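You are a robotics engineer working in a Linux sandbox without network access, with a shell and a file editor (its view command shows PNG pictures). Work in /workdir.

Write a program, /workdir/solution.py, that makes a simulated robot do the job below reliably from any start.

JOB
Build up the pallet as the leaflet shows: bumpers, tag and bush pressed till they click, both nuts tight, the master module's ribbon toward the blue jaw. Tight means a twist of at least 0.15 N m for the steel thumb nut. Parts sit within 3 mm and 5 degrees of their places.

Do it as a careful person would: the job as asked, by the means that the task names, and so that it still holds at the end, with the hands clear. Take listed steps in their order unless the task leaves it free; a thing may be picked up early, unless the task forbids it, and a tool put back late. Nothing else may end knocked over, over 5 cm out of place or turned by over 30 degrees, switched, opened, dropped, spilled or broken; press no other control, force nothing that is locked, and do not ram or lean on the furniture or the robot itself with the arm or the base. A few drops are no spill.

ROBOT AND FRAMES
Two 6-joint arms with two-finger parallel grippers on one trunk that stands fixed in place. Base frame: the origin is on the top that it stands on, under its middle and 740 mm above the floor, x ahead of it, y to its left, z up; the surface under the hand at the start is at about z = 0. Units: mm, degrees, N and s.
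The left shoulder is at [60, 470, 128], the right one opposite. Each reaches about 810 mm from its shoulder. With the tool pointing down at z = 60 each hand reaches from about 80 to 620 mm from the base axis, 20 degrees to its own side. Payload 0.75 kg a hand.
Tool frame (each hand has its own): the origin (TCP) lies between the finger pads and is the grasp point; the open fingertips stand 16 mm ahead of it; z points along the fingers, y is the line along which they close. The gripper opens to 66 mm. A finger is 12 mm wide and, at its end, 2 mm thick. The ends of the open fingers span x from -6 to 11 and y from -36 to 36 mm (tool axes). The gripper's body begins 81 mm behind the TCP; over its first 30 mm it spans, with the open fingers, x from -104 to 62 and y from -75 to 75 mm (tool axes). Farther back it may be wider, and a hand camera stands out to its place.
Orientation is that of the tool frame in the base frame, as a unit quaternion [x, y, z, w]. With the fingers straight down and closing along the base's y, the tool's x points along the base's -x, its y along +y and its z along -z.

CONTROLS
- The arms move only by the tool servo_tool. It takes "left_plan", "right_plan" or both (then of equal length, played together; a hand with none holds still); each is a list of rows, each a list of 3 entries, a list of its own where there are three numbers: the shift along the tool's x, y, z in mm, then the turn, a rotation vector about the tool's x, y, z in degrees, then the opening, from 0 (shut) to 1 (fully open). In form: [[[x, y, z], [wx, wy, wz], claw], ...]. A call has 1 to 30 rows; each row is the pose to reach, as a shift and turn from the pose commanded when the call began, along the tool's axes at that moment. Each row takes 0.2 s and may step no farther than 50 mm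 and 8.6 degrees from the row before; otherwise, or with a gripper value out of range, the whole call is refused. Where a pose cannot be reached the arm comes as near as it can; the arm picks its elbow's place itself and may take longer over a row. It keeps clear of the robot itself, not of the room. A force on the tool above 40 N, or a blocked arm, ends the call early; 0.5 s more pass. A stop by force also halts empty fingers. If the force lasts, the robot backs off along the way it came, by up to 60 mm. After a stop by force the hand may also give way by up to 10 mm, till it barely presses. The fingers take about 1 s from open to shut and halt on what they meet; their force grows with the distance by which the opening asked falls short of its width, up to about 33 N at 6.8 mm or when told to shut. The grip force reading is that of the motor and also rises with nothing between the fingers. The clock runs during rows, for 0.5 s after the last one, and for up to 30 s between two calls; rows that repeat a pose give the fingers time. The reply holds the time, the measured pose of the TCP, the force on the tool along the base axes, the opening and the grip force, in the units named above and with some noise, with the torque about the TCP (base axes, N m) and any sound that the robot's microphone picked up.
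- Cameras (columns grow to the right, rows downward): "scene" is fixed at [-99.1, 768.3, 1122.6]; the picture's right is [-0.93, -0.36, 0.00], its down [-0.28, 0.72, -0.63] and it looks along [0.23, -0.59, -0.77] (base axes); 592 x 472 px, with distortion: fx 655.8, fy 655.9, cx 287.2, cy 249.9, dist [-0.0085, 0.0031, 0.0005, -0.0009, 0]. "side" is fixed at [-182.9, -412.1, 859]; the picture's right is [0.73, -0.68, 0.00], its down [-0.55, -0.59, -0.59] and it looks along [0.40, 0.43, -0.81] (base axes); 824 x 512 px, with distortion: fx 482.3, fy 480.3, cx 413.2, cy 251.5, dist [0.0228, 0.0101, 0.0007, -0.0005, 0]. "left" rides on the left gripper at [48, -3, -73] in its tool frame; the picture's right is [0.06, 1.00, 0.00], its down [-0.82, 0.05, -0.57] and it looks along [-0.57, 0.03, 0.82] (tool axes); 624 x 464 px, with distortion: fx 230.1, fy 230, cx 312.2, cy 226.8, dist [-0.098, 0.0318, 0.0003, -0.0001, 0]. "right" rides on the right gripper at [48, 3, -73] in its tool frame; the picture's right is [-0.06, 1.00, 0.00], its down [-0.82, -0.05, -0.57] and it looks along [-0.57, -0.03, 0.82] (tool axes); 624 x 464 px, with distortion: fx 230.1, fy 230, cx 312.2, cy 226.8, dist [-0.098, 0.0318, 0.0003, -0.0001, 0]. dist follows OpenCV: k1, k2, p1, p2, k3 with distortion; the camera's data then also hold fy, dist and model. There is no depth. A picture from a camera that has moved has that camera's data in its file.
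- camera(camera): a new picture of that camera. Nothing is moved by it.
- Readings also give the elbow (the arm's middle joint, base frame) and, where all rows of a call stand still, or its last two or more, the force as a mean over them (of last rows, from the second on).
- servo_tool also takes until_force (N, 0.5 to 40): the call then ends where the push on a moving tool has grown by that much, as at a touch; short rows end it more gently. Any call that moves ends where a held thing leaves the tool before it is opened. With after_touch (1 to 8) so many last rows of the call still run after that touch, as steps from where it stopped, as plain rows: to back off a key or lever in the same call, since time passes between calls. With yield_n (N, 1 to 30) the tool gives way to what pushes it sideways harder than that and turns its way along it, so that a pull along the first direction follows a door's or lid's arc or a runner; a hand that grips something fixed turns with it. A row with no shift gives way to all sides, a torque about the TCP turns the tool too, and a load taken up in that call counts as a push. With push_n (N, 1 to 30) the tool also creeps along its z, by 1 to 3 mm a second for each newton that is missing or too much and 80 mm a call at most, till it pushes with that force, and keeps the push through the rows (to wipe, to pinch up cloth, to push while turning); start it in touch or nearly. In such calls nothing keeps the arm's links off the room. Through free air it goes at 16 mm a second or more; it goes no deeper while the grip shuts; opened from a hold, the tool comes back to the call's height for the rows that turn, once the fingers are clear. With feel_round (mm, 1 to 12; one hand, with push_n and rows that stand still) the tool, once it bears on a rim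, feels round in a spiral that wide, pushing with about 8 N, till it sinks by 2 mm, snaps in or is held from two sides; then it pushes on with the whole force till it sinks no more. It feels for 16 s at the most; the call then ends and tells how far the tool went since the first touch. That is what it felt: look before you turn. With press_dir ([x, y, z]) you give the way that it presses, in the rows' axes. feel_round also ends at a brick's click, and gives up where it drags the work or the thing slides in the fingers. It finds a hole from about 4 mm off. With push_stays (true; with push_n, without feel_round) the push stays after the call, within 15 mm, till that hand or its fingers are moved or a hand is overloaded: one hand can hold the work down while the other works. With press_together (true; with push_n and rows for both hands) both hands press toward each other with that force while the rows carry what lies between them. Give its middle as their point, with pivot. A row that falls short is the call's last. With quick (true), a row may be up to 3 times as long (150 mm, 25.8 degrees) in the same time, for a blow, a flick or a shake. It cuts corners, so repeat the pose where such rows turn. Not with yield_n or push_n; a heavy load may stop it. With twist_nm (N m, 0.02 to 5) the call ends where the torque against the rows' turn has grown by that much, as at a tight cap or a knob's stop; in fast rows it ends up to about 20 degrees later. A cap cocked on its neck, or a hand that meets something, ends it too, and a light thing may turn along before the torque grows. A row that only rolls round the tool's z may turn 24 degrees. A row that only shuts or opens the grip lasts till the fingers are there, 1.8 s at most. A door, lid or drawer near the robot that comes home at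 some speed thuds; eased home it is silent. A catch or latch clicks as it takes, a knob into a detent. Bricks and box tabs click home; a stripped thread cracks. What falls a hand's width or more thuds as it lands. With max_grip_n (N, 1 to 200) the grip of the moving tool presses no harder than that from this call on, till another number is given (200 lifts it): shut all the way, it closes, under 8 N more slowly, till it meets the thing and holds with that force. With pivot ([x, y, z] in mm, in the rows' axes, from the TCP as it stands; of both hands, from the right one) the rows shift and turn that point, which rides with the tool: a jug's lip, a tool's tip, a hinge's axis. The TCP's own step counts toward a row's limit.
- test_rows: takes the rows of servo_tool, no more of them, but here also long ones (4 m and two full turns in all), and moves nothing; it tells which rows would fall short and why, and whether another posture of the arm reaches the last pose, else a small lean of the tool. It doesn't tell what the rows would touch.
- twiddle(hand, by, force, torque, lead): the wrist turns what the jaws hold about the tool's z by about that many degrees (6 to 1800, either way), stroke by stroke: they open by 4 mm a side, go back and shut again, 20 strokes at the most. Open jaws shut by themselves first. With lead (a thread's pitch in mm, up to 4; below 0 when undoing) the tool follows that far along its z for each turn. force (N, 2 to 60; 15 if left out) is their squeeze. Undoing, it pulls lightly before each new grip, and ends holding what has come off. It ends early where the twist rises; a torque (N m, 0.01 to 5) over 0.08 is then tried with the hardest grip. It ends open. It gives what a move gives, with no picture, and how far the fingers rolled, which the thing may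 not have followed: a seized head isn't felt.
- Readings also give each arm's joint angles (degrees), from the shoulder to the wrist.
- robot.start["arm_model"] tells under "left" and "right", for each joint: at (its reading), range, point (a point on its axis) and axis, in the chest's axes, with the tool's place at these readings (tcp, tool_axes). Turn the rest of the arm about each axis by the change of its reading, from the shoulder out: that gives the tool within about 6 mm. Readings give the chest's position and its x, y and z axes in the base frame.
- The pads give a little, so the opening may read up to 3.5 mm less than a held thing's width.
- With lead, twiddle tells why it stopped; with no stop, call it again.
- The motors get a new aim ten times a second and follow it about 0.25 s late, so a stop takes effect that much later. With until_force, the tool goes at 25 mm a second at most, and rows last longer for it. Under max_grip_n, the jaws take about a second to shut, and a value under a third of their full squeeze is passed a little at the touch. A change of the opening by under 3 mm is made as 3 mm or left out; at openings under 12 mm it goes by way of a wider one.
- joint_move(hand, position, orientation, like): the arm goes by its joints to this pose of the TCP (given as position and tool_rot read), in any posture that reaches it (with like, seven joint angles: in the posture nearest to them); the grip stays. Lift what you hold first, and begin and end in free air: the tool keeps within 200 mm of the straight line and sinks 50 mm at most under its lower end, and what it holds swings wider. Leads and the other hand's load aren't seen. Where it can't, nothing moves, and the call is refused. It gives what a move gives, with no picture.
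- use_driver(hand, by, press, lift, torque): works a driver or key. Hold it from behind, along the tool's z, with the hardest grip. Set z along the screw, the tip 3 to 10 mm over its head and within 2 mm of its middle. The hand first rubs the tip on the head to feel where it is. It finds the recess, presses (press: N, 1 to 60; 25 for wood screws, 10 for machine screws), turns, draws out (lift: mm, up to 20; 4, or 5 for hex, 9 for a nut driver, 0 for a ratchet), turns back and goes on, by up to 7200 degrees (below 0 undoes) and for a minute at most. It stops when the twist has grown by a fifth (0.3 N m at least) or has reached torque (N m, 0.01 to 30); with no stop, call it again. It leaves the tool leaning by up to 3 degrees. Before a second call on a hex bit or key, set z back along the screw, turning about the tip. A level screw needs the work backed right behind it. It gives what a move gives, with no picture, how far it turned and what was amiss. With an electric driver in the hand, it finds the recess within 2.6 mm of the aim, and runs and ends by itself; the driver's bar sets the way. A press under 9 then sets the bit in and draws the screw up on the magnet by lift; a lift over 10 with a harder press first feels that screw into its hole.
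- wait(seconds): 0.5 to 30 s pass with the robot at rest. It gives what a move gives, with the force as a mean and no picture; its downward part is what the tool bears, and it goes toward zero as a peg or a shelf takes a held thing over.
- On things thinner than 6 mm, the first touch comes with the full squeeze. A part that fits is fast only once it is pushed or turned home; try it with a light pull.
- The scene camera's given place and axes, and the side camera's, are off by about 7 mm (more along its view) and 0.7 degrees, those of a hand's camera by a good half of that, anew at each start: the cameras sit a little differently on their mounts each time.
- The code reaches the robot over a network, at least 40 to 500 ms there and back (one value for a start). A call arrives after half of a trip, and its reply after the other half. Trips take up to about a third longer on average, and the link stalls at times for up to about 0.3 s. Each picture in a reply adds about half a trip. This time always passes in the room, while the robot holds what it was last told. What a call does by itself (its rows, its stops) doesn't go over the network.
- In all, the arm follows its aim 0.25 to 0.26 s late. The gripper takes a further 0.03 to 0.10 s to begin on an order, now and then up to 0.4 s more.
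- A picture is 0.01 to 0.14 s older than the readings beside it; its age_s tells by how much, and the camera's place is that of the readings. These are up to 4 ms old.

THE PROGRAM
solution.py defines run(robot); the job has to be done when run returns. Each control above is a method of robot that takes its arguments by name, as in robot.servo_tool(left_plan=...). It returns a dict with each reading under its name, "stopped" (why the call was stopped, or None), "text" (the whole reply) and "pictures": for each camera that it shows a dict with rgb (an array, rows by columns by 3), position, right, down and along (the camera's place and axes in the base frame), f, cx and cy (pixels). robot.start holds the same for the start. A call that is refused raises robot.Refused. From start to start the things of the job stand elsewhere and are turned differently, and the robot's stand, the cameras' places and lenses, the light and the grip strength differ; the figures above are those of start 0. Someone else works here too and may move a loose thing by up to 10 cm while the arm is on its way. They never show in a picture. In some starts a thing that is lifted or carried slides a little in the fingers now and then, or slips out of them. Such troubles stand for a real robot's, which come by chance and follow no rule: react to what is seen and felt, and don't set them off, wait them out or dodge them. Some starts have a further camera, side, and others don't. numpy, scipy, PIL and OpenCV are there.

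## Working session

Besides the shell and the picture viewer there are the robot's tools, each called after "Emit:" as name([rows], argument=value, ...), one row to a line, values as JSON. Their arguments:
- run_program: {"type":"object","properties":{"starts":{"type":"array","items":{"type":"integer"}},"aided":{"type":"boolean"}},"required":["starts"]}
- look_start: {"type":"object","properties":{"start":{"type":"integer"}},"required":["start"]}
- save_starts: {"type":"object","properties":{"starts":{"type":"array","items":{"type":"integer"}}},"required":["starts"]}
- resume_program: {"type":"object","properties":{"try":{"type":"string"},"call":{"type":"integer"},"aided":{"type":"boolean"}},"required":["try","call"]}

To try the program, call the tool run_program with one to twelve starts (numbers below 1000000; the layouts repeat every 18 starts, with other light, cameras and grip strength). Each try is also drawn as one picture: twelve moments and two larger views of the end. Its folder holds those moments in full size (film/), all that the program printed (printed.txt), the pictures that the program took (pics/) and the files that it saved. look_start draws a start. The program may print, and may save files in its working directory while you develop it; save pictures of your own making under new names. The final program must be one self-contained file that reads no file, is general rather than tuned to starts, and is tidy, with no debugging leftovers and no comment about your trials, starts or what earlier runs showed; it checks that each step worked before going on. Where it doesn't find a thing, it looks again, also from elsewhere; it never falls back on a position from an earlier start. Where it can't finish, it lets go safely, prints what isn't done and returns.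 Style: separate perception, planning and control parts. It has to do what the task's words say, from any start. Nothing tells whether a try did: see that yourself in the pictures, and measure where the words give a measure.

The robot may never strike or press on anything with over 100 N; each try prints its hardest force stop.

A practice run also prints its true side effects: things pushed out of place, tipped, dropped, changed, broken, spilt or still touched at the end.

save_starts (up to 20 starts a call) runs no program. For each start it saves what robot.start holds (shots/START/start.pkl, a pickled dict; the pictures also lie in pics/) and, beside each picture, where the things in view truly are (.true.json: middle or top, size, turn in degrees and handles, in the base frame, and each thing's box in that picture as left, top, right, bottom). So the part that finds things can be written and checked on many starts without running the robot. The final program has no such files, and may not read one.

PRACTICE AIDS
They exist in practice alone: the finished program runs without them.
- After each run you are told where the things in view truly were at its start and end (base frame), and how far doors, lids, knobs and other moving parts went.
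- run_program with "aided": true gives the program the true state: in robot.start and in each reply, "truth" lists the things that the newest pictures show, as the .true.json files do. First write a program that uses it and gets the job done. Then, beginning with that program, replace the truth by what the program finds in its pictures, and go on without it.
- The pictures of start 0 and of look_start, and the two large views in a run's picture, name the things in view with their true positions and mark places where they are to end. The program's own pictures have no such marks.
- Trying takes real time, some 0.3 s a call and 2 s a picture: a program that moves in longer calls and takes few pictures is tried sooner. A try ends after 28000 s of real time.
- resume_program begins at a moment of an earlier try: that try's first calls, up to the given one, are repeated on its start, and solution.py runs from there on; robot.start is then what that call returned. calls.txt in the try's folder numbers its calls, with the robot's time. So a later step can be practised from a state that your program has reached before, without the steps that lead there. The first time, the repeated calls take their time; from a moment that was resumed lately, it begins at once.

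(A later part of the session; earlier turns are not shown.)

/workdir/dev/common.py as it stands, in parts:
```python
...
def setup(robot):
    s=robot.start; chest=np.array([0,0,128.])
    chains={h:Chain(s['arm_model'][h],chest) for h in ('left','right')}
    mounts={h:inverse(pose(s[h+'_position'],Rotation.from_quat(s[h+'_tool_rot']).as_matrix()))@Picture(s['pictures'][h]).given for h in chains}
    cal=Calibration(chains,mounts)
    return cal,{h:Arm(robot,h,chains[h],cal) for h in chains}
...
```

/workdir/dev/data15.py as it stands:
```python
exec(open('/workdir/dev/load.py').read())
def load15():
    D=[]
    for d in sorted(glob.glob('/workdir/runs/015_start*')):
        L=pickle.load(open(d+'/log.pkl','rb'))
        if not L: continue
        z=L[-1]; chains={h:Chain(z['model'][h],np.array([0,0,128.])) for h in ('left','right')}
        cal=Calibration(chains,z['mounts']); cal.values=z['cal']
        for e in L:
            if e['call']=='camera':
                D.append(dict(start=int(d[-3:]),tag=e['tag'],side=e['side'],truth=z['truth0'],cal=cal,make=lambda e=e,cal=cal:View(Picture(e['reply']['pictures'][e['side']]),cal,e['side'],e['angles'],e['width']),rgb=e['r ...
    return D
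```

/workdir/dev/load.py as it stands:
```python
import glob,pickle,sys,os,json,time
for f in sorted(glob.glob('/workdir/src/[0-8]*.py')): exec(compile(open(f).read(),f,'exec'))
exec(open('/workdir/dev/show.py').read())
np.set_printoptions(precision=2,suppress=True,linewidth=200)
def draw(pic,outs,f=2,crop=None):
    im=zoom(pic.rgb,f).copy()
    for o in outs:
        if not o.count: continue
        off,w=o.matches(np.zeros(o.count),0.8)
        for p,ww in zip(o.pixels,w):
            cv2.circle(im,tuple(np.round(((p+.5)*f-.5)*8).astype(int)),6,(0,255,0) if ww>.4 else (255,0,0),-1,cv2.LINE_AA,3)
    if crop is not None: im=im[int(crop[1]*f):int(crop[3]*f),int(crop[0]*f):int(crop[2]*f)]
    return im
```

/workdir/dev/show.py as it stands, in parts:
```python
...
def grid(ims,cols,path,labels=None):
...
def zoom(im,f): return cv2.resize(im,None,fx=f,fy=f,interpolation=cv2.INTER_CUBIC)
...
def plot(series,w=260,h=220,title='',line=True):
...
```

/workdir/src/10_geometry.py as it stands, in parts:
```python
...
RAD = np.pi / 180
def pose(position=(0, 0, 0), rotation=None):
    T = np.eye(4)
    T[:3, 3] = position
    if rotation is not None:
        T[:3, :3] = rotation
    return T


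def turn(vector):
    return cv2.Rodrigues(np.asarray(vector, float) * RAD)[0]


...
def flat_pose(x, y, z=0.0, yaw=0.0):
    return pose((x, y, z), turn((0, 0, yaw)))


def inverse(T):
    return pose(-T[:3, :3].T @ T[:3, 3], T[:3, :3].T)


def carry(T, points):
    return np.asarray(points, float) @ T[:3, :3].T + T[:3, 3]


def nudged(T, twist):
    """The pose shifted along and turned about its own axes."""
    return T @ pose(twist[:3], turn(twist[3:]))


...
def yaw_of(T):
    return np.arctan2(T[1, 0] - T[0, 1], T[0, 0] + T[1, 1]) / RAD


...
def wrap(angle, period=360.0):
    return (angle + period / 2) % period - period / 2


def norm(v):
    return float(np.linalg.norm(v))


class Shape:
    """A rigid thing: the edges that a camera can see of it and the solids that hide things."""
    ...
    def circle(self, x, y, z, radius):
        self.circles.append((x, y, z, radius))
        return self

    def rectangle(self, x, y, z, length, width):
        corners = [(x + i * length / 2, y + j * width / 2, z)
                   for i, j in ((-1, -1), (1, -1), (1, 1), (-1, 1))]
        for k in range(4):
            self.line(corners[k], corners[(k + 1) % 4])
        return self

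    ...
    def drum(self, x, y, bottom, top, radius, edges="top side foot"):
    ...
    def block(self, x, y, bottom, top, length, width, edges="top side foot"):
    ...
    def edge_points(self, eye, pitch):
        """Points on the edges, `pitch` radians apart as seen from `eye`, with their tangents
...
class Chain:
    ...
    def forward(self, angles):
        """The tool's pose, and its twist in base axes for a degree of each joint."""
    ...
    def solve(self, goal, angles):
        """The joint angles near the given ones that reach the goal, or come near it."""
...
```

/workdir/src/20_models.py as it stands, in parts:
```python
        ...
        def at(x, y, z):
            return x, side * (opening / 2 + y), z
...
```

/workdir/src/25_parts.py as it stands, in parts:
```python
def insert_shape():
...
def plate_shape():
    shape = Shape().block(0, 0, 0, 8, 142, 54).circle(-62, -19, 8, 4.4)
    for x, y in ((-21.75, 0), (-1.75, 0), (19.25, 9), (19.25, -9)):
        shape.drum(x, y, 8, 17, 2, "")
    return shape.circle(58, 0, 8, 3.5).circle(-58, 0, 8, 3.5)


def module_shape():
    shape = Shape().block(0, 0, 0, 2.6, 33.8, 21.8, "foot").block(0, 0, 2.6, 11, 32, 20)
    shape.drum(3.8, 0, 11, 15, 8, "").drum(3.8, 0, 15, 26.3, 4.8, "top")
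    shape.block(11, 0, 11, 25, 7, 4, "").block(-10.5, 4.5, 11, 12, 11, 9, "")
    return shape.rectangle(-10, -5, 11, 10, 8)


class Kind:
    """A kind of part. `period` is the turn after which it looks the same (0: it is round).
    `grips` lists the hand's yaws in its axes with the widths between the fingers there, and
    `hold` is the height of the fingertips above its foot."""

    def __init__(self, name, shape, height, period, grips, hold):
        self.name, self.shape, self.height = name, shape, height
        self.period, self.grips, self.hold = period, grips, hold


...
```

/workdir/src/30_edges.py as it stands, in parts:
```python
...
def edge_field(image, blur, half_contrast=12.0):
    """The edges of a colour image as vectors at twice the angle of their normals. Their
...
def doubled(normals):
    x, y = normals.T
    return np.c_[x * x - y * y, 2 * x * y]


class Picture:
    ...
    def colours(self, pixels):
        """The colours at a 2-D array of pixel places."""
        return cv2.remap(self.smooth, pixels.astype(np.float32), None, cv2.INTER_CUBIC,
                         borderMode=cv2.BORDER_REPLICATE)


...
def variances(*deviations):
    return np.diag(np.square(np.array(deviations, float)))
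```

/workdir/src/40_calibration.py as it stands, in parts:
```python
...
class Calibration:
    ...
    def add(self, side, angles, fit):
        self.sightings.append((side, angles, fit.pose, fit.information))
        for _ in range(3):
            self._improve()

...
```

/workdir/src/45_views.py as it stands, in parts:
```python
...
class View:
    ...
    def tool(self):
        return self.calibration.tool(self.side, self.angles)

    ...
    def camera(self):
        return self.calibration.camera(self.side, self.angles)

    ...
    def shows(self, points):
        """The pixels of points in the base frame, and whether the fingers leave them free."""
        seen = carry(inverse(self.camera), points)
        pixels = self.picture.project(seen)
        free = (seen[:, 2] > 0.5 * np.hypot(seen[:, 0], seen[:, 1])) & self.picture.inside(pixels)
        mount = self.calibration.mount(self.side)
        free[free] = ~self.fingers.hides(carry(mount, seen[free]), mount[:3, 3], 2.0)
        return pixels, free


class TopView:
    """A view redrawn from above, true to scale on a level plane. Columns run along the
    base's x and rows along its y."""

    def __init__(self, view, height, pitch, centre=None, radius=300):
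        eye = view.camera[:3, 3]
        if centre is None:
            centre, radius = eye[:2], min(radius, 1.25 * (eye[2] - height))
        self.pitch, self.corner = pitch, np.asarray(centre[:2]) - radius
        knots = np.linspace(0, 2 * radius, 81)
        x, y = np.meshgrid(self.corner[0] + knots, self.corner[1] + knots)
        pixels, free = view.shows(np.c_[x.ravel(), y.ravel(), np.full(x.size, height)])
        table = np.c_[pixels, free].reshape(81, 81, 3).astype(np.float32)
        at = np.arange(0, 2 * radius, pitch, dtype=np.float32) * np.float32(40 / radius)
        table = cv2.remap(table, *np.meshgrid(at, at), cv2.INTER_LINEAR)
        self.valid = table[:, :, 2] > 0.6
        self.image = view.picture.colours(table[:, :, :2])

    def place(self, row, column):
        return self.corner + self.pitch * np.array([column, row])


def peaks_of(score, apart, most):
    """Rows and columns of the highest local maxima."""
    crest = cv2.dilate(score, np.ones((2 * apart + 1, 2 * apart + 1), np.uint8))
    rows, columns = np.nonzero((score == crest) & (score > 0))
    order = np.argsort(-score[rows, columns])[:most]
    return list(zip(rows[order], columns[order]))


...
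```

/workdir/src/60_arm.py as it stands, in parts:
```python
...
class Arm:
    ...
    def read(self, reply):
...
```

View /tmp/a.png

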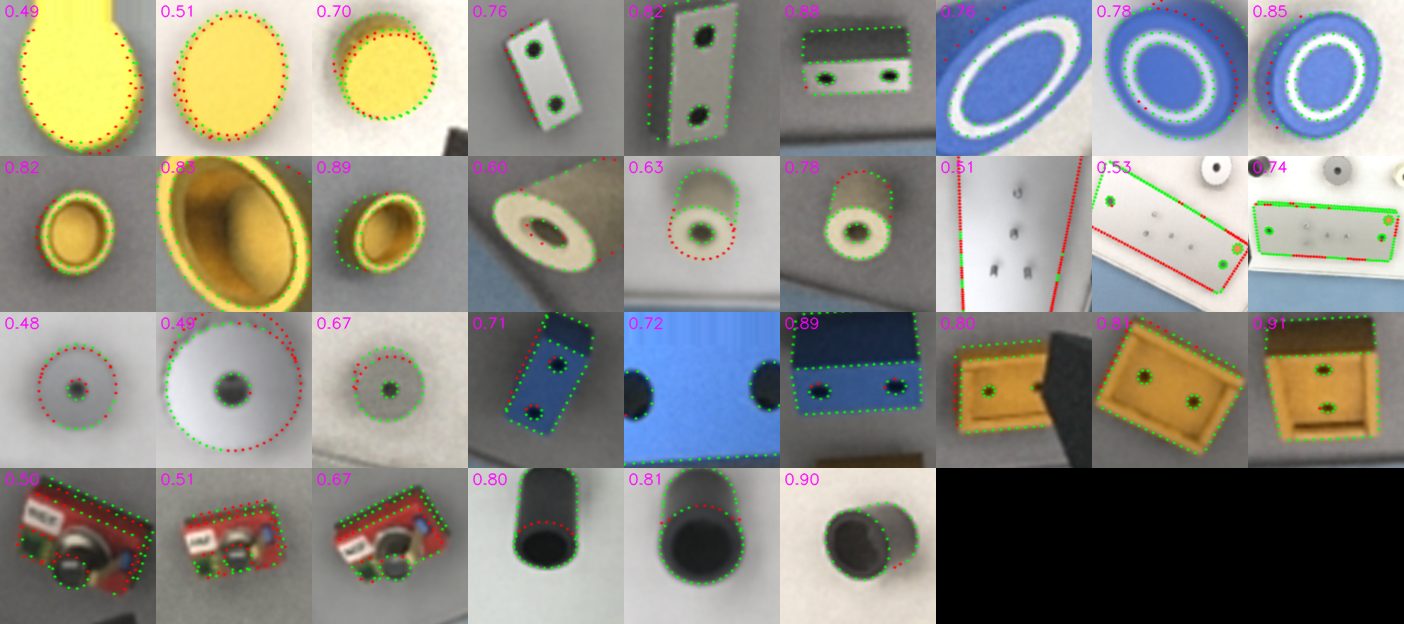

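```bash
cd /workdir; python3 - <<'E'
s=open('src/25_parts.py').read()
a=s.index('class Kind:')
s=s[:a]+'''class Paint:
    """Spots on a part and the ranges of their warmth (red against blue), greenness and
    brightness."""

    def __init__(self, x, y, z, radius, warmth, green, bright=(0, 255)):
        angle = np.arange(12) * np.pi / 6
        self.spots = np.c_[x + radius * np.cos(angle), y + radius * np.sin(angle), np.full(12, z)]
        self.ranges = np.array([warmth, green, bright], float)

    def suits(self, colour):
        red, green, blue = colour
        total = red + green + blue + 1e-3
        measures = np.array([(red - blue) / total, (green - (red + blue) / 2) / total, total / 3])
        return bool(((measures >= self.ranges[:, 0]) & (measures <= self.ranges[:, 1])).all())


GREY = (-0.07, 0.09), (-0.04, 0.04)
BLUE = (-0.5, -0.17), (-0.12, 0.02)
ORANGE = (0.18, 0.6), (-0.12, 0.085)


class Kind:
    """A kind of part. `face` is the height of the face it is known by from above, `period`
    the turn after which it looks the same (0: it is round), `width` what lies between the
    fingers, which close along its y, and `hold` the fingertips' height above its foot."""

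    def __init__(self, name, shape, paints, size, face, period, width, hold):
        self.name, self.shape, self.paints = name, shape, paints
        self.length, self.breadth, self.height = size
        self.face, self.period, self.width, self.hold = face, period, width, hold
        self.radius = np.hypot(*size[:2]) / 2 if period else size[0] / 2


BUMPER = Kind("corner bumper",
              Shape().drum(0, 0, 0, 12.9, 12.0).drum(0, 0, 12.9, 14, 11.1, ""),
              [Paint(0, 0, 14, 6, (0.1, 0.5), (0.055, 0.2))], (24, 24, 14), 13, 0, 24, 3.5)
TARGET = Kind("switch target",
              Shape().block(0, 0, 0, 11.9, 30, 14).circle(9, 0, 11.9, 2.5).circle(-9, 0, 11.9, 2.5),
              [Paint(0, 0, 12, 4, *GREY)], (30, 14, 12), 12, 180, 14, 3)
TAG = Kind("data tag",
           Shape().drum(0, 0, 0, 12, 11.9).circle(0, 0, 13, 8.1).circle(0, 0, 13, 6.3),
           [Paint(0, 0, 13, 10, *BLUE)], (24, 24, 13), 13, 0, 24, 5.5)
BUSH = Kind("sleeve bush", Shape().drum(0, 0, 0, 14, 10.85).circle(0, 0, 14, 9.1),
            [Paint(0, 0, 14, 10, (0.04, 0.4), (0.01, 0.12))], (22, 22, 14), 14, 0, 22, 5.5)
PILLAR = Kind("spacer pillar", Shape().drum(0, 0, 0, 20, 8.9).circle(0, 0, 20, 3.3),
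              [Paint(0, 0, 20, 6, (-0.03, 0.15), (-0.02, 0.06), (120, 255))],
              (18, 18, 20), 20, 0, 18, 5)
PLATE = Kind("nest plate", plate_shape(),
             [Paint(0, 0, 8, 24, *GREY), Paint(-62, -19, 8, 1.5, (0.12, 0.6), (-0.15, 0.085))],
             (142, 54, 17), 8, 360, 54, 1.5)
NUT = Kind("steel thumb nut", Shape().drum(0, 0, 4.5, 15, 12.3).circle(0, 0, 15, 3.1),
           [Paint(0, 0, 15, 8, *GREY)], (26, 26, 15), 15, 0, 26, 4)
JAW = Kind("jaw block",
           Shape().block(0, 0, 0, 20.8, 15, 30).circle(0, 9, 20.8, 2.5).circle(0, -9, 20.8, 2.5),
           [Paint(0, 0, 21, 4, *BLUE)], (15, 30, 21), 21, 180, 30, 6)
INSERT = Kind("nest insert", insert_shape(), [Paint(0, 0, 9.8, 5, *ORANGE)],
              (44, 32, 14), 12, 180, 32, 3)
MODULE = Kind("master module", module_shape(),
              [Paint(0, 0, 11, 9.5, (0.08, 0.6), (-0.25, 0.01)),
               Paint(-10, -5, 11, 2, (-0.07, 0.13), (-0.07, 0.04), (90, 255))],
              (34, 22, 27), 11, 360, 20, 5.5)
SLEEVE = Kind("lens sleeve", Shape().drum(0, 0, 0, 22.5, 7.35),
              [Paint(0, 0, 22.5, 4, (-0.12, 0.12), (-0.06, 0.06), (0, 100))],
              (15, 15, 23), 22.5, 0, 15, 13)
KINDS = (BUMPER, TARGET, TAG, BUSH, PILLAR, PLATE, NUT, JAW, INSERT, MODULE, SLEEVE)


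class Part:
    """A part with its pose in the base frame, the covariance of that pose, and how well
    the last picture of it bore the pose out."""

    def __init__(self, kind, placed, spread, support):
        self.kind, self.pose, self.spread, self.support = kind, placed, spread, support

    @property
    def position(self):
        return self.pose[:3, 3]
'''
open('src/25_parts.py','w').write(s)
s=open('src/45_views.py').read()
s=s.replace('''        return pixels, free

''','''        return pixels, free

    def has_colours(self, kind, placed):
        """Whether a part of this kind at this pose would explain the colours seen there."""
        for paint in kind.paints:
            pixels, free = self.shows(carry(placed, paint.spots))
            if free.mean() < 0.7 or not paint.suits(
                    np.median(self.picture.colours(pixels[None, free])[0], axis=0)):
                return False
        return True

''',1)
s+='''

def face_pattern(kind, yaw, pitch):
    """The edge field of a part's face as seen from above."""
    points, tangents, _ = kind.shape.edge_points(np.array([0, 0, 1e4]), 0.5e-4 * pitch)
    on_face = np.abs(points[:, 2] - kind.face) < 2.5
    spin = turn((0, 0, yaw))[:2, :2].T
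    half = int(kind.radius / pitch) + 2
    cells = np.rint(points[on_face, :2] @ spin / pitch).astype(int) + half
    pattern = np.zeros((2 * half + 1, 2 * half + 1, 2), np.float32)
    np.add.at(pattern, (cells[:, 1], cells[:, 0]), -doubled(tangents[on_face, :2] @ spin))
    return pattern / on_face.sum()


def likely_places(view, kind, floor, centre, radius):
    """Poses at which the edges of a kind's face match the picture, the best first."""
    pitch = max(0.8, (view.camera[2, 3] - floor) / 220)
    top = TopView(view, floor + kind.face, pitch, centre, radius)
    field = edge_field(top.image, 0.9, 7.0) * top.valid[:, :, None]
    step = np.clip(170 / kind.radius, 2.5, 12)
    yaws = np.linspace(0, 180, int(180 / step), endpoint=False) if kind.period else np.zeros(1)
    if kind is MODULE:
        yaws = np.r_[yaws, yaws + 180]
    best = np.zeros(top.valid.shape, np.float32)
    best_yaw = best.copy()
    for yaw in yaws:
        pattern = face_pattern(kind, yaw, pitch)
        score = sum(cv2.filter2D(field[:, :, k], -1, pattern[:, :, k]) for k in (0, 1))
        best_yaw[score > best], best = yaw, np.maximum(best, score)
    return [flat_pose(*top.place(row, column), floor, best_yaw[row, column] + flip)
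            for row, column in peaks_of(best * (best > 0.12), 5, 25)
            for flip in ((0, 180) if kind.period == 360 else (0,))]


def find_parts(view, kinds, floor=2.0, centre=None, radius=300):
    """The parts of the given kinds that stand upright at about the floor's height."""
    found = []
    for kind in kinds:
        guesses = [guess for guess in likely_places(view, kind, floor, centre, radius)
                   if view.has_colours(kind, guess)]
        for guess in guesses[:6]:
            fit = view.fit(kind.shape, guess,
                           variances(1.5, 1.5, 2.5, 0.7, 0.7, 3 if kind.period else 0.1))
            if fit.support > 0.45 and fit.count > 20 and view.has_colours(kind, fit.placed):
                found.append(Part(kind, fit.placed, fit.spread, fit.support))
    return without_overlaps(found)


def overlap(first, second):
    """Whether the middle of either part lies within the plan of the other."""
    def within(part, other):
        x, y, _ = np.abs(carry(inverse(other.pose), part.position))
        return x < other.kind.length / 2 + 3 and y < other.kind.breadth / 2 + 3
    return within(first, second) or within(second, first)


def without_overlaps(parts):
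    kept = []
    for part in sorted(parts, key=lambda part: -part.support):
        if not any(overlap(part, other) for other in kept):
            kept.append(part)
    return kept
'''
s=s.replace('''        self.pitch, self.corner = pitch, np.asarray(centre[:2]) - radius
        knots''','''        self.pitch, self.corner = pitch, np.asarray(centre[:2]) - radius
        knots''')
s=s.replace('''        self.valid = table[:, :, 2] > 0.6
        self.image = view.picture.colours(table[:, :, :2])
''','''        column, row, width, height = cv2.boundingRect((table[:, :, 2] > 0.6).astype(np.uint8))
        table = table[row:row + max(height, 1), column:column + max(width, 1)]
        self.corner = self.place(row, column)
        self.valid = table[:, :, 2] > 0.6
        self.image = view.picture.colours(table[:, :, :2])
''')
open('src/45_views.py','w').write(s)
E
cat > dev/det15.py <<'E'
exec(open('/workdir/dev/data15.py').read())
D=[d for d in load15() if d['tag']==sys.argv[1]][int(sys.argv[2])::2]; import collections
hit=collections.Counter(); miss=collections.Counter(); ims=[];lab=[]; t0=time.time()
for i,d in enumerate(D):
    v=d['make'](); P=find_parts(v,KINDS); used=set()
    def crop(p,l):
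        u=v.shows(np.array([p]))[0][0]; ims.append(zoom(cv2.getRectSubPix(d['rgb'],(70,70),tuple(u)),2)); lab.append(l)
    for t in d['truth']:
        K=[k for k in KINDS if k.name==t['name']][0]; W=flat_pose(*t['centre'][:2],4,t['yaw'])
        m=[p for p in P if p.kind is K and norm(p.position[:2]-W[:2,3])<16 and (not K.period or abs(wrap(yaw_of(p.pose)-t['yaw'],K.period))<8)]
        used|=set(map(id,m))
        vis=v.shows(carry(W,[(i*K.length*.6,j*K.breadth*.6,K.face) for i in(-1,0,1) for j in(-1,1)]))[1].all() and norm(W[:2,3]-v.camera[:2,3])<1.1*v.camera[2,3]
        if m: hit[K.name]+=1
        elif vis: miss[K.name]+=1; crop(t['centre'],'miss '+K.name[-6:])
    for p in P:
        if id(p) not in used: crop(p.position+(0,0,p.kind.face),'%.2f %s'%(p.support,p.kind.name[-6:])); miss['false']+=1
print(dict(hit),dict(miss),'%.1f s each'%((time.time()-t0)/len(D)))
if ims: grid(ims[:60],12,f'/tmp/d{sys.argv[2]}.png',lab)
E
export OMP_NUM_THREADS=1; python3 dev/det15.py survey 0 & python3 dev/det15.py survey 1; wait; python3 -c "
import cv2,numpy as np
cv2.imwrite('/tmp/a.png',np.vstack([cv2.imread('/tmp/d%d.png'%k) for k in (0,1)]))"
```

```text
{'spacer pillar': 18, 'nest plate': 8, 'lens sleeve': 13, 'corner bumper': 31, 'steel thumb nut': 21, 'data tag': 11, 'switch target': 6, 'nest insert': 4, 'jaw block': 7, 'sleeve bush': 2} {'master module': 2, 'false': 5} 5.4 s each
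{'spacer pillar': 19, 'nest plate': 7, 'lens sleeve': 7, 'corner bumper': 34, 'steel thumb nut': 21, 'data tag': 5, 'switch target': 10, 'nest insert': 11, 'jaw block': 11, 'sleeve bush': 8} {'master module': 10, 'false': 12} 5.5 s each
```

View /tmp/a.png

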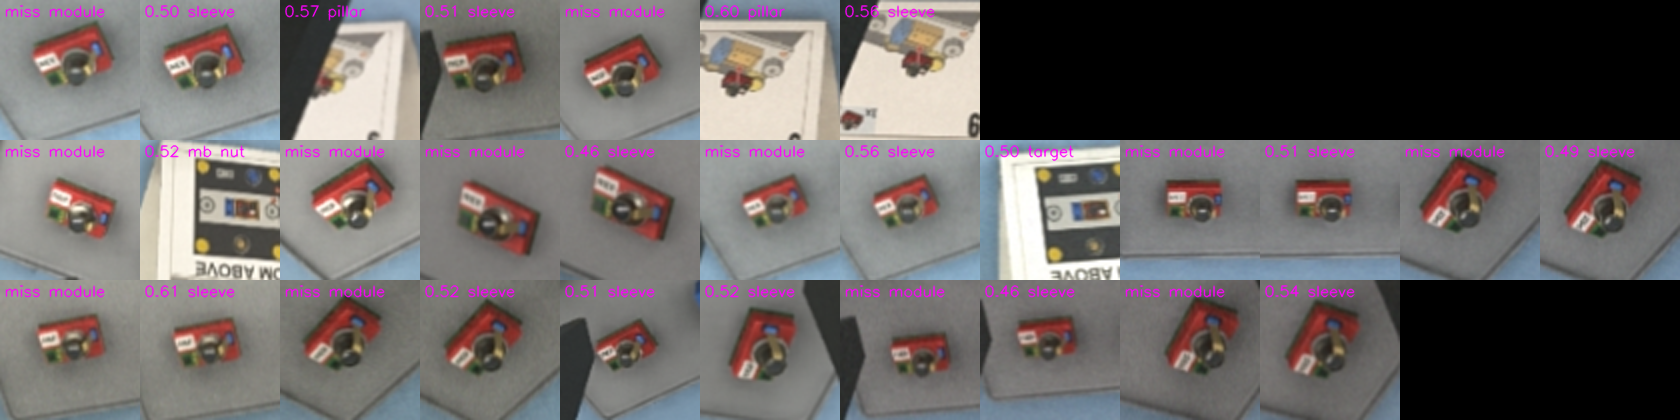

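```bash
cd /workdir; python3 - <<'E'
exec(open('/workdir/dev/data15.py').read())
D=[d for d in load15() if d['tag']=='hover' and d['side']=='right']; G=[]
for d in D:
    t=[t for t in d['truth'] if t['name']=='master module'][0]; W=flat_pose(*t['centre'][:2],4,t['yaw']); v=d['make']()
    if norm(v.tool[:2,3]-W[:2,3])>10: continue
    f=v.fit(MODULE.shape,W,variances(4,4,2,.5,.5,2))
    y,x=np.meshgrid(np.arange(20,-20,-1/7),np.arange(-28,28,1/7),indexing='ij')
    u=v.shows(carry(f.placed,np.c_[x.ravel(),y.ravel(),np.full(x.size,11)]))[0].reshape(*x.shape,2)
    im=v.picture.colours(u).clip(0,255).astype(np.uint8).copy()
    for a in range(-20,21,10):
        for b in range(-10,11,10): cv2.circle(im,(int((a+28)*7),int((20-b)*7)),2,(0,255,255),-1)
    G.append(im); print(f.support,[ (np.median(v.picture.colours(v.shows(carry(f.placed,p.spots))[0][None])[0],0)) for p in MODULE.paints],v.has_colours(MODULE,f.placed))
    m=v.shows(carry(f.placed,[(0,0,11)]))[0][0]
    if len(G) in (1,5): keep=cv2.getRectSubPix(draw(v.picture,[f.outline],4),(392,280),tuple((m+.5)*4))
G.append(keep)
grid(G,4,'/tmp/a.png')
E
```

```text
0.7248876529681216 [array([148.78,  95.27,  78.78], dtype=float32), array([57.02, 96.53, 60.25], dtype=float32)] False
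0.6423230969440489 [array([105.75,  69.34,  54.78], dtype=float32), array([37.9 , 64.07, 37.74], dtype=float32)] False
0.7292796832549537 [array([135.31,  92.45,  82.7 ], dtype=float32), array([52.46, 87.67, 55.18], dtype=float32)] False
0.6968444138870692 [array([122.3 ,  87.37,  77.91], dtype=float32), array([54.08, 82.25, 56.19], dtype=float32)] False
0.6393753831167327 [array([127.08,  92.24,  80.34], dtype=float32), array([59.82, 85.55, 55.68], dtype=float32)] False
0.6337694308748978 [array([128.9 ,  85.95,  71.13], dtype=float32), array([48.64, 78.78, 49.55], dtype=float32)] False
0.5791697992125441 [array([125.  ,  75.7 ,  63.46], dtype=float32), array([46.94, 74.32, 47.07], dtype=float32)] False
```

View /tmp/a.png

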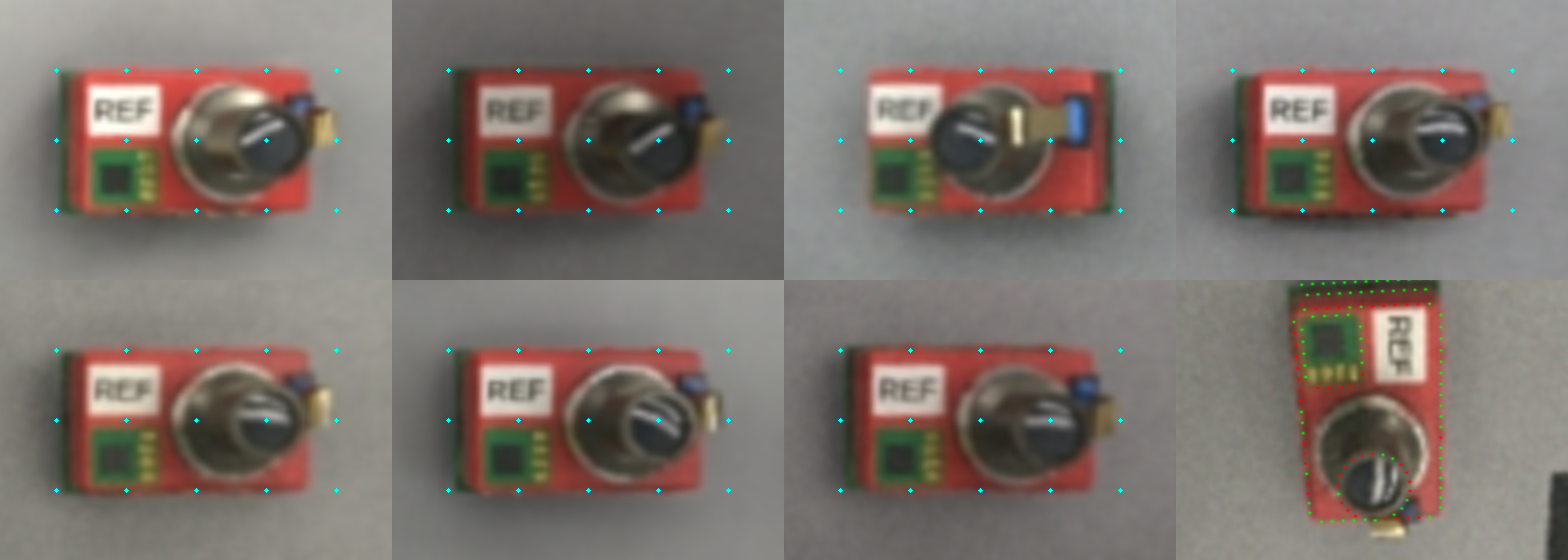

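```bash
cd /workdir; python3 - <<'E'
s=open('src/25_parts.py').read()
s=s.replace('''    shape.block(11, 0, 11, 25, 7, 4, "").block(-10.5, 4.5, 11, 12, 11, 9, "")
    return shape.rectangle(-10, -5, 11, 10, 8)''','''    return shape.block(11, 2, 11, 25, 7, 5, "").rectangle(-10.2, 4.2, 11, 10.3, 7)''')
s=s.replace('''               Paint(-10, -5, 11, 2, (-0.07, 0.13), (-0.07, 0.04), (90, 255))],''','''               Paint(-10.2, 4.2, 11, 2.5, (-0.07, 0.16), (-0.07, 0.04), (90, 255)),
               Paint(-10.5, -5, 11, 2.5, (-0.1, 0.15), (0.01, 0.4), (0, 130))],''')
s=s.replace('''    fingers, which close along its y, and `hold` the fingertips' height above its foot."""

    def __init__(self, name, shape, paints, size, face, period, width, hold):
        self.name, self.shape, self.paints = name, shape, paints
''','''    fingers, which close along its y, and `hold` the fingertips' height above its foot.
    A sighting counts if the share `least` of its edges is borne out."""

    def __init__(self, name, shape, paints, least, size, face, period, width, hold):
        self.name, self.shape, self.paints, self.least = name, shape, paints, least
''')
for size,l in (('(24, 24, 14)',.55),('(30, 14, 12)',.6),('(24, 24, 13)',.55),('(22, 22, 14)',.55),('(18, 18, 20)',.52),('(142, 54, 17)',.42),('(26, 26, 15)',.42),('(15, 30, 21)',.55),('(44, 32, 14)',.55),('(34, 22, 27)',.45),('(15, 15, 23)',.66)):
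    assert size in s; s=s.replace(size,f'{l}, {size}')
open('src/25_parts.py','w').write(s)
s=open('src/45_views.py').read()
s=s.replace('''            if fit.support > 0.45 and fit.count > 20 and view.has_colours(kind, fit.placed):
''','''            if fit.support > kind.least and fit.count > 20 and view.has_colours(kind, fit.placed):
''')
s=s.replace('''    if kind is MODULE:
        yaws = np.r_[yaws, yaws + 180]
''','')
open('src/45_views.py','w').write(s)
E
sed -i 's/P=find_parts(v,KINDS);/P=[p for p in find_parts(v,KINDS) if p.position[0]<v.calibration.pallet[0,3]+165];/' dev/det15.py
export OMP_NUM_THREADS=1; rm /tmp/d?.png; python3 dev/det15.py survey 0 & python3 dev/det15.py survey 1; wait;  cp /tmp/d0.png /tmp/e0.png; cp /tmp/d1.png /tmp/e1.png; rm /tmp/d?.png; python3 dev/det15.py hover 0 & python3 dev/det15.py hover 1; wait; python3 -c "
import cv2,numpy as np,glob
cv2.imwrite('/tmp/a.png',np.vstack([cv2.imread(f) for f in glob.glob('/tmp/[de][01].png')]))"
```

```text
{'spacer pillar': 19, 'nest plate': 7, 'lens sleeve': 7, 'corner bumper': 34, 'steel thumb nut': 21, 'data tag': 5, 'switch target': 10, 'nest insert': 11, 'jaw block': 11, 'master module': 12, 'sleeve bush': 8} {} 5.0 s each
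{'spacer pillar': 18, 'nest plate': 8, 'lens sleeve': 13, 'corner bumper': 31, 'steel thumb nut': 21, 'data tag': 11, 'switch target': 6, 'nest insert': 4, 'jaw block': 7, 'master module': 5, 'sleeve bush': 2} {'false': 1} 5.0 s each
{'nest plate': 7, 'corner bumper': 26, 'steel thumb nut': 14, 'spacer pillar': 13, 'lens sleeve': 9, 'nest insert': 2, 'jaw block': 7, 'master module': 7, 'data tag': 2} {'false': 1} 3.9 s each
{'lens sleeve': 7, 'data tag': 6, 'switch target': 13, 'nest insert': 7, 'corner bumper': 19, 'steel thumb nut': 15, 'sleeve bush': 5, 'spacer pillar': 10, 'master module': 6, 'jaw block': 2} {} 4.0 s eachcp: cannot stat '/tmp/d1.png': No such file or directory
```

View /tmp/a.png

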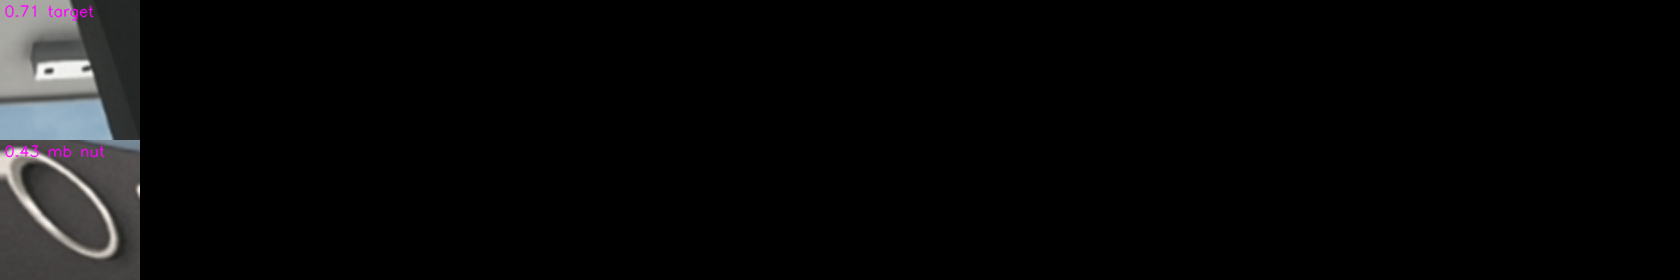

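```bash
cd /workdir; cat > dev/lagfit.py <<'E'
exec(open('/workdir/dev/load.py').read())
exec(open('/workdir/dev/common.py').read())
def series(run,st):
    L=pickle.load(open(f'/workdir/runs/{run}/log.pkl','rb'))
    class R: start=pickle.load(open(f'/workdir/shots/{st%18}/start.pkl','rb'))
    cal,arms=setup(R); out=[]; ok={h:True for h in arms}
    for e in L:
        if e['call']!='servo_tool': continue
        side='left' if 'left_plan' in e['args'] else 'right'; A=arms[side]; r=e['reply']; row=e['args'][side+'_plan'][-1]
        prev=A.angles; pa=A.aim; A.read(r)
        G=nudged(A.chain.place(A.aim),np.r_[row[0],row[1]]); A.chain.REACH=700; A.aim=A.chain.solve(G,A.angles)
        if r['stopped'] or any('reach' in k for k in r) or 'push_n' in e['args']: ok[side]=False
        if not ok[side]: continue
        T,J=A.chain.forward(A.angles); tau=(J[:3].T@A.force/RAD/1000+J[3:].T@A.torque)
        out.append(np.r_[side=='left',A.angles-A.aim,tau,-J[2,1:3]/RAD/300,A.angles-prev,A.width,len(e['args'][side+'_plan'])])
    return np.array(out)
if __name__=='__main__':
    X=series('012_start0',0); Y=np.vstack([series(f'015_start{s}',s) for s in (102,104,105,106,111,114,117)]); print(X.shape,Y.shape)
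    ims=[]
    for D in (X,Y):
        for j in range(6):
            F=np.c_[D[:,7+j],np.ones(len(D)),D[:,13:15],D[:,0]]; c=np.linalg.lstsq(F,D[:,1+j],rcond=None)[0]
            print(j,c,'sd',D[:,1+j].std().round(3),'res',(D[:,1+j]-F@c).std().round(3))
            ims.append(plot([(D[m,7+j],D[m,1+j]) for m in (D[:,15+j]>.1,D[:,15+j]<-.1,np.abs(D[:,15+j])<=.1) if m.any()],title=f'J{j} lag vs tau',line=False))
    grid(ims,6,'/tmp/a.png')
E
python3 dev/lagfit.py
```

```text
(580, 23) (199, 23)
0 [ 0.16 -0.01  0.02  0.06 -0.05] sd 0.176 res 0.164
1 [ 0.3  -3.15  0.33  3.29 -0.48] sd 1.047 res 0.665
2 [ 0.13  0.08 -0.45  0.29  0.29] sd 0.479 res 0.359
3 [ 0.42 -0.69 -0.42  0.9   0.18] sd 0.322 res 0.283
4 [ 0.07 -0.33  0.14  0.38 -0.27] sd 0.389 res 0.35
5 [ 1.6   0.38  0.2  -0.6  -0.03] sd 0.285 res 0.278
0 [-0.65  0.8  -2.24  5.37 -6.11] sd 11.356 res 10.915
1 [ -2.36  13.18   6.55 -23.76 -11.73] sd 26.027 res 25.27
2 [ 0.26 -5.22 -7.71 19.67  3.73] sd 16.29 res 16.016
3 [  2.23 -22.11   9.94   9.95  -7.35] sd 32.43 res 31.993
4 [ -2.67  51.32  -9.49 -44.29 -10.72] sd 39.31 res 38.43
5 [ 29.53   5.08 -15.89  19.05   4.08] sd 27.601 res 27.042
```

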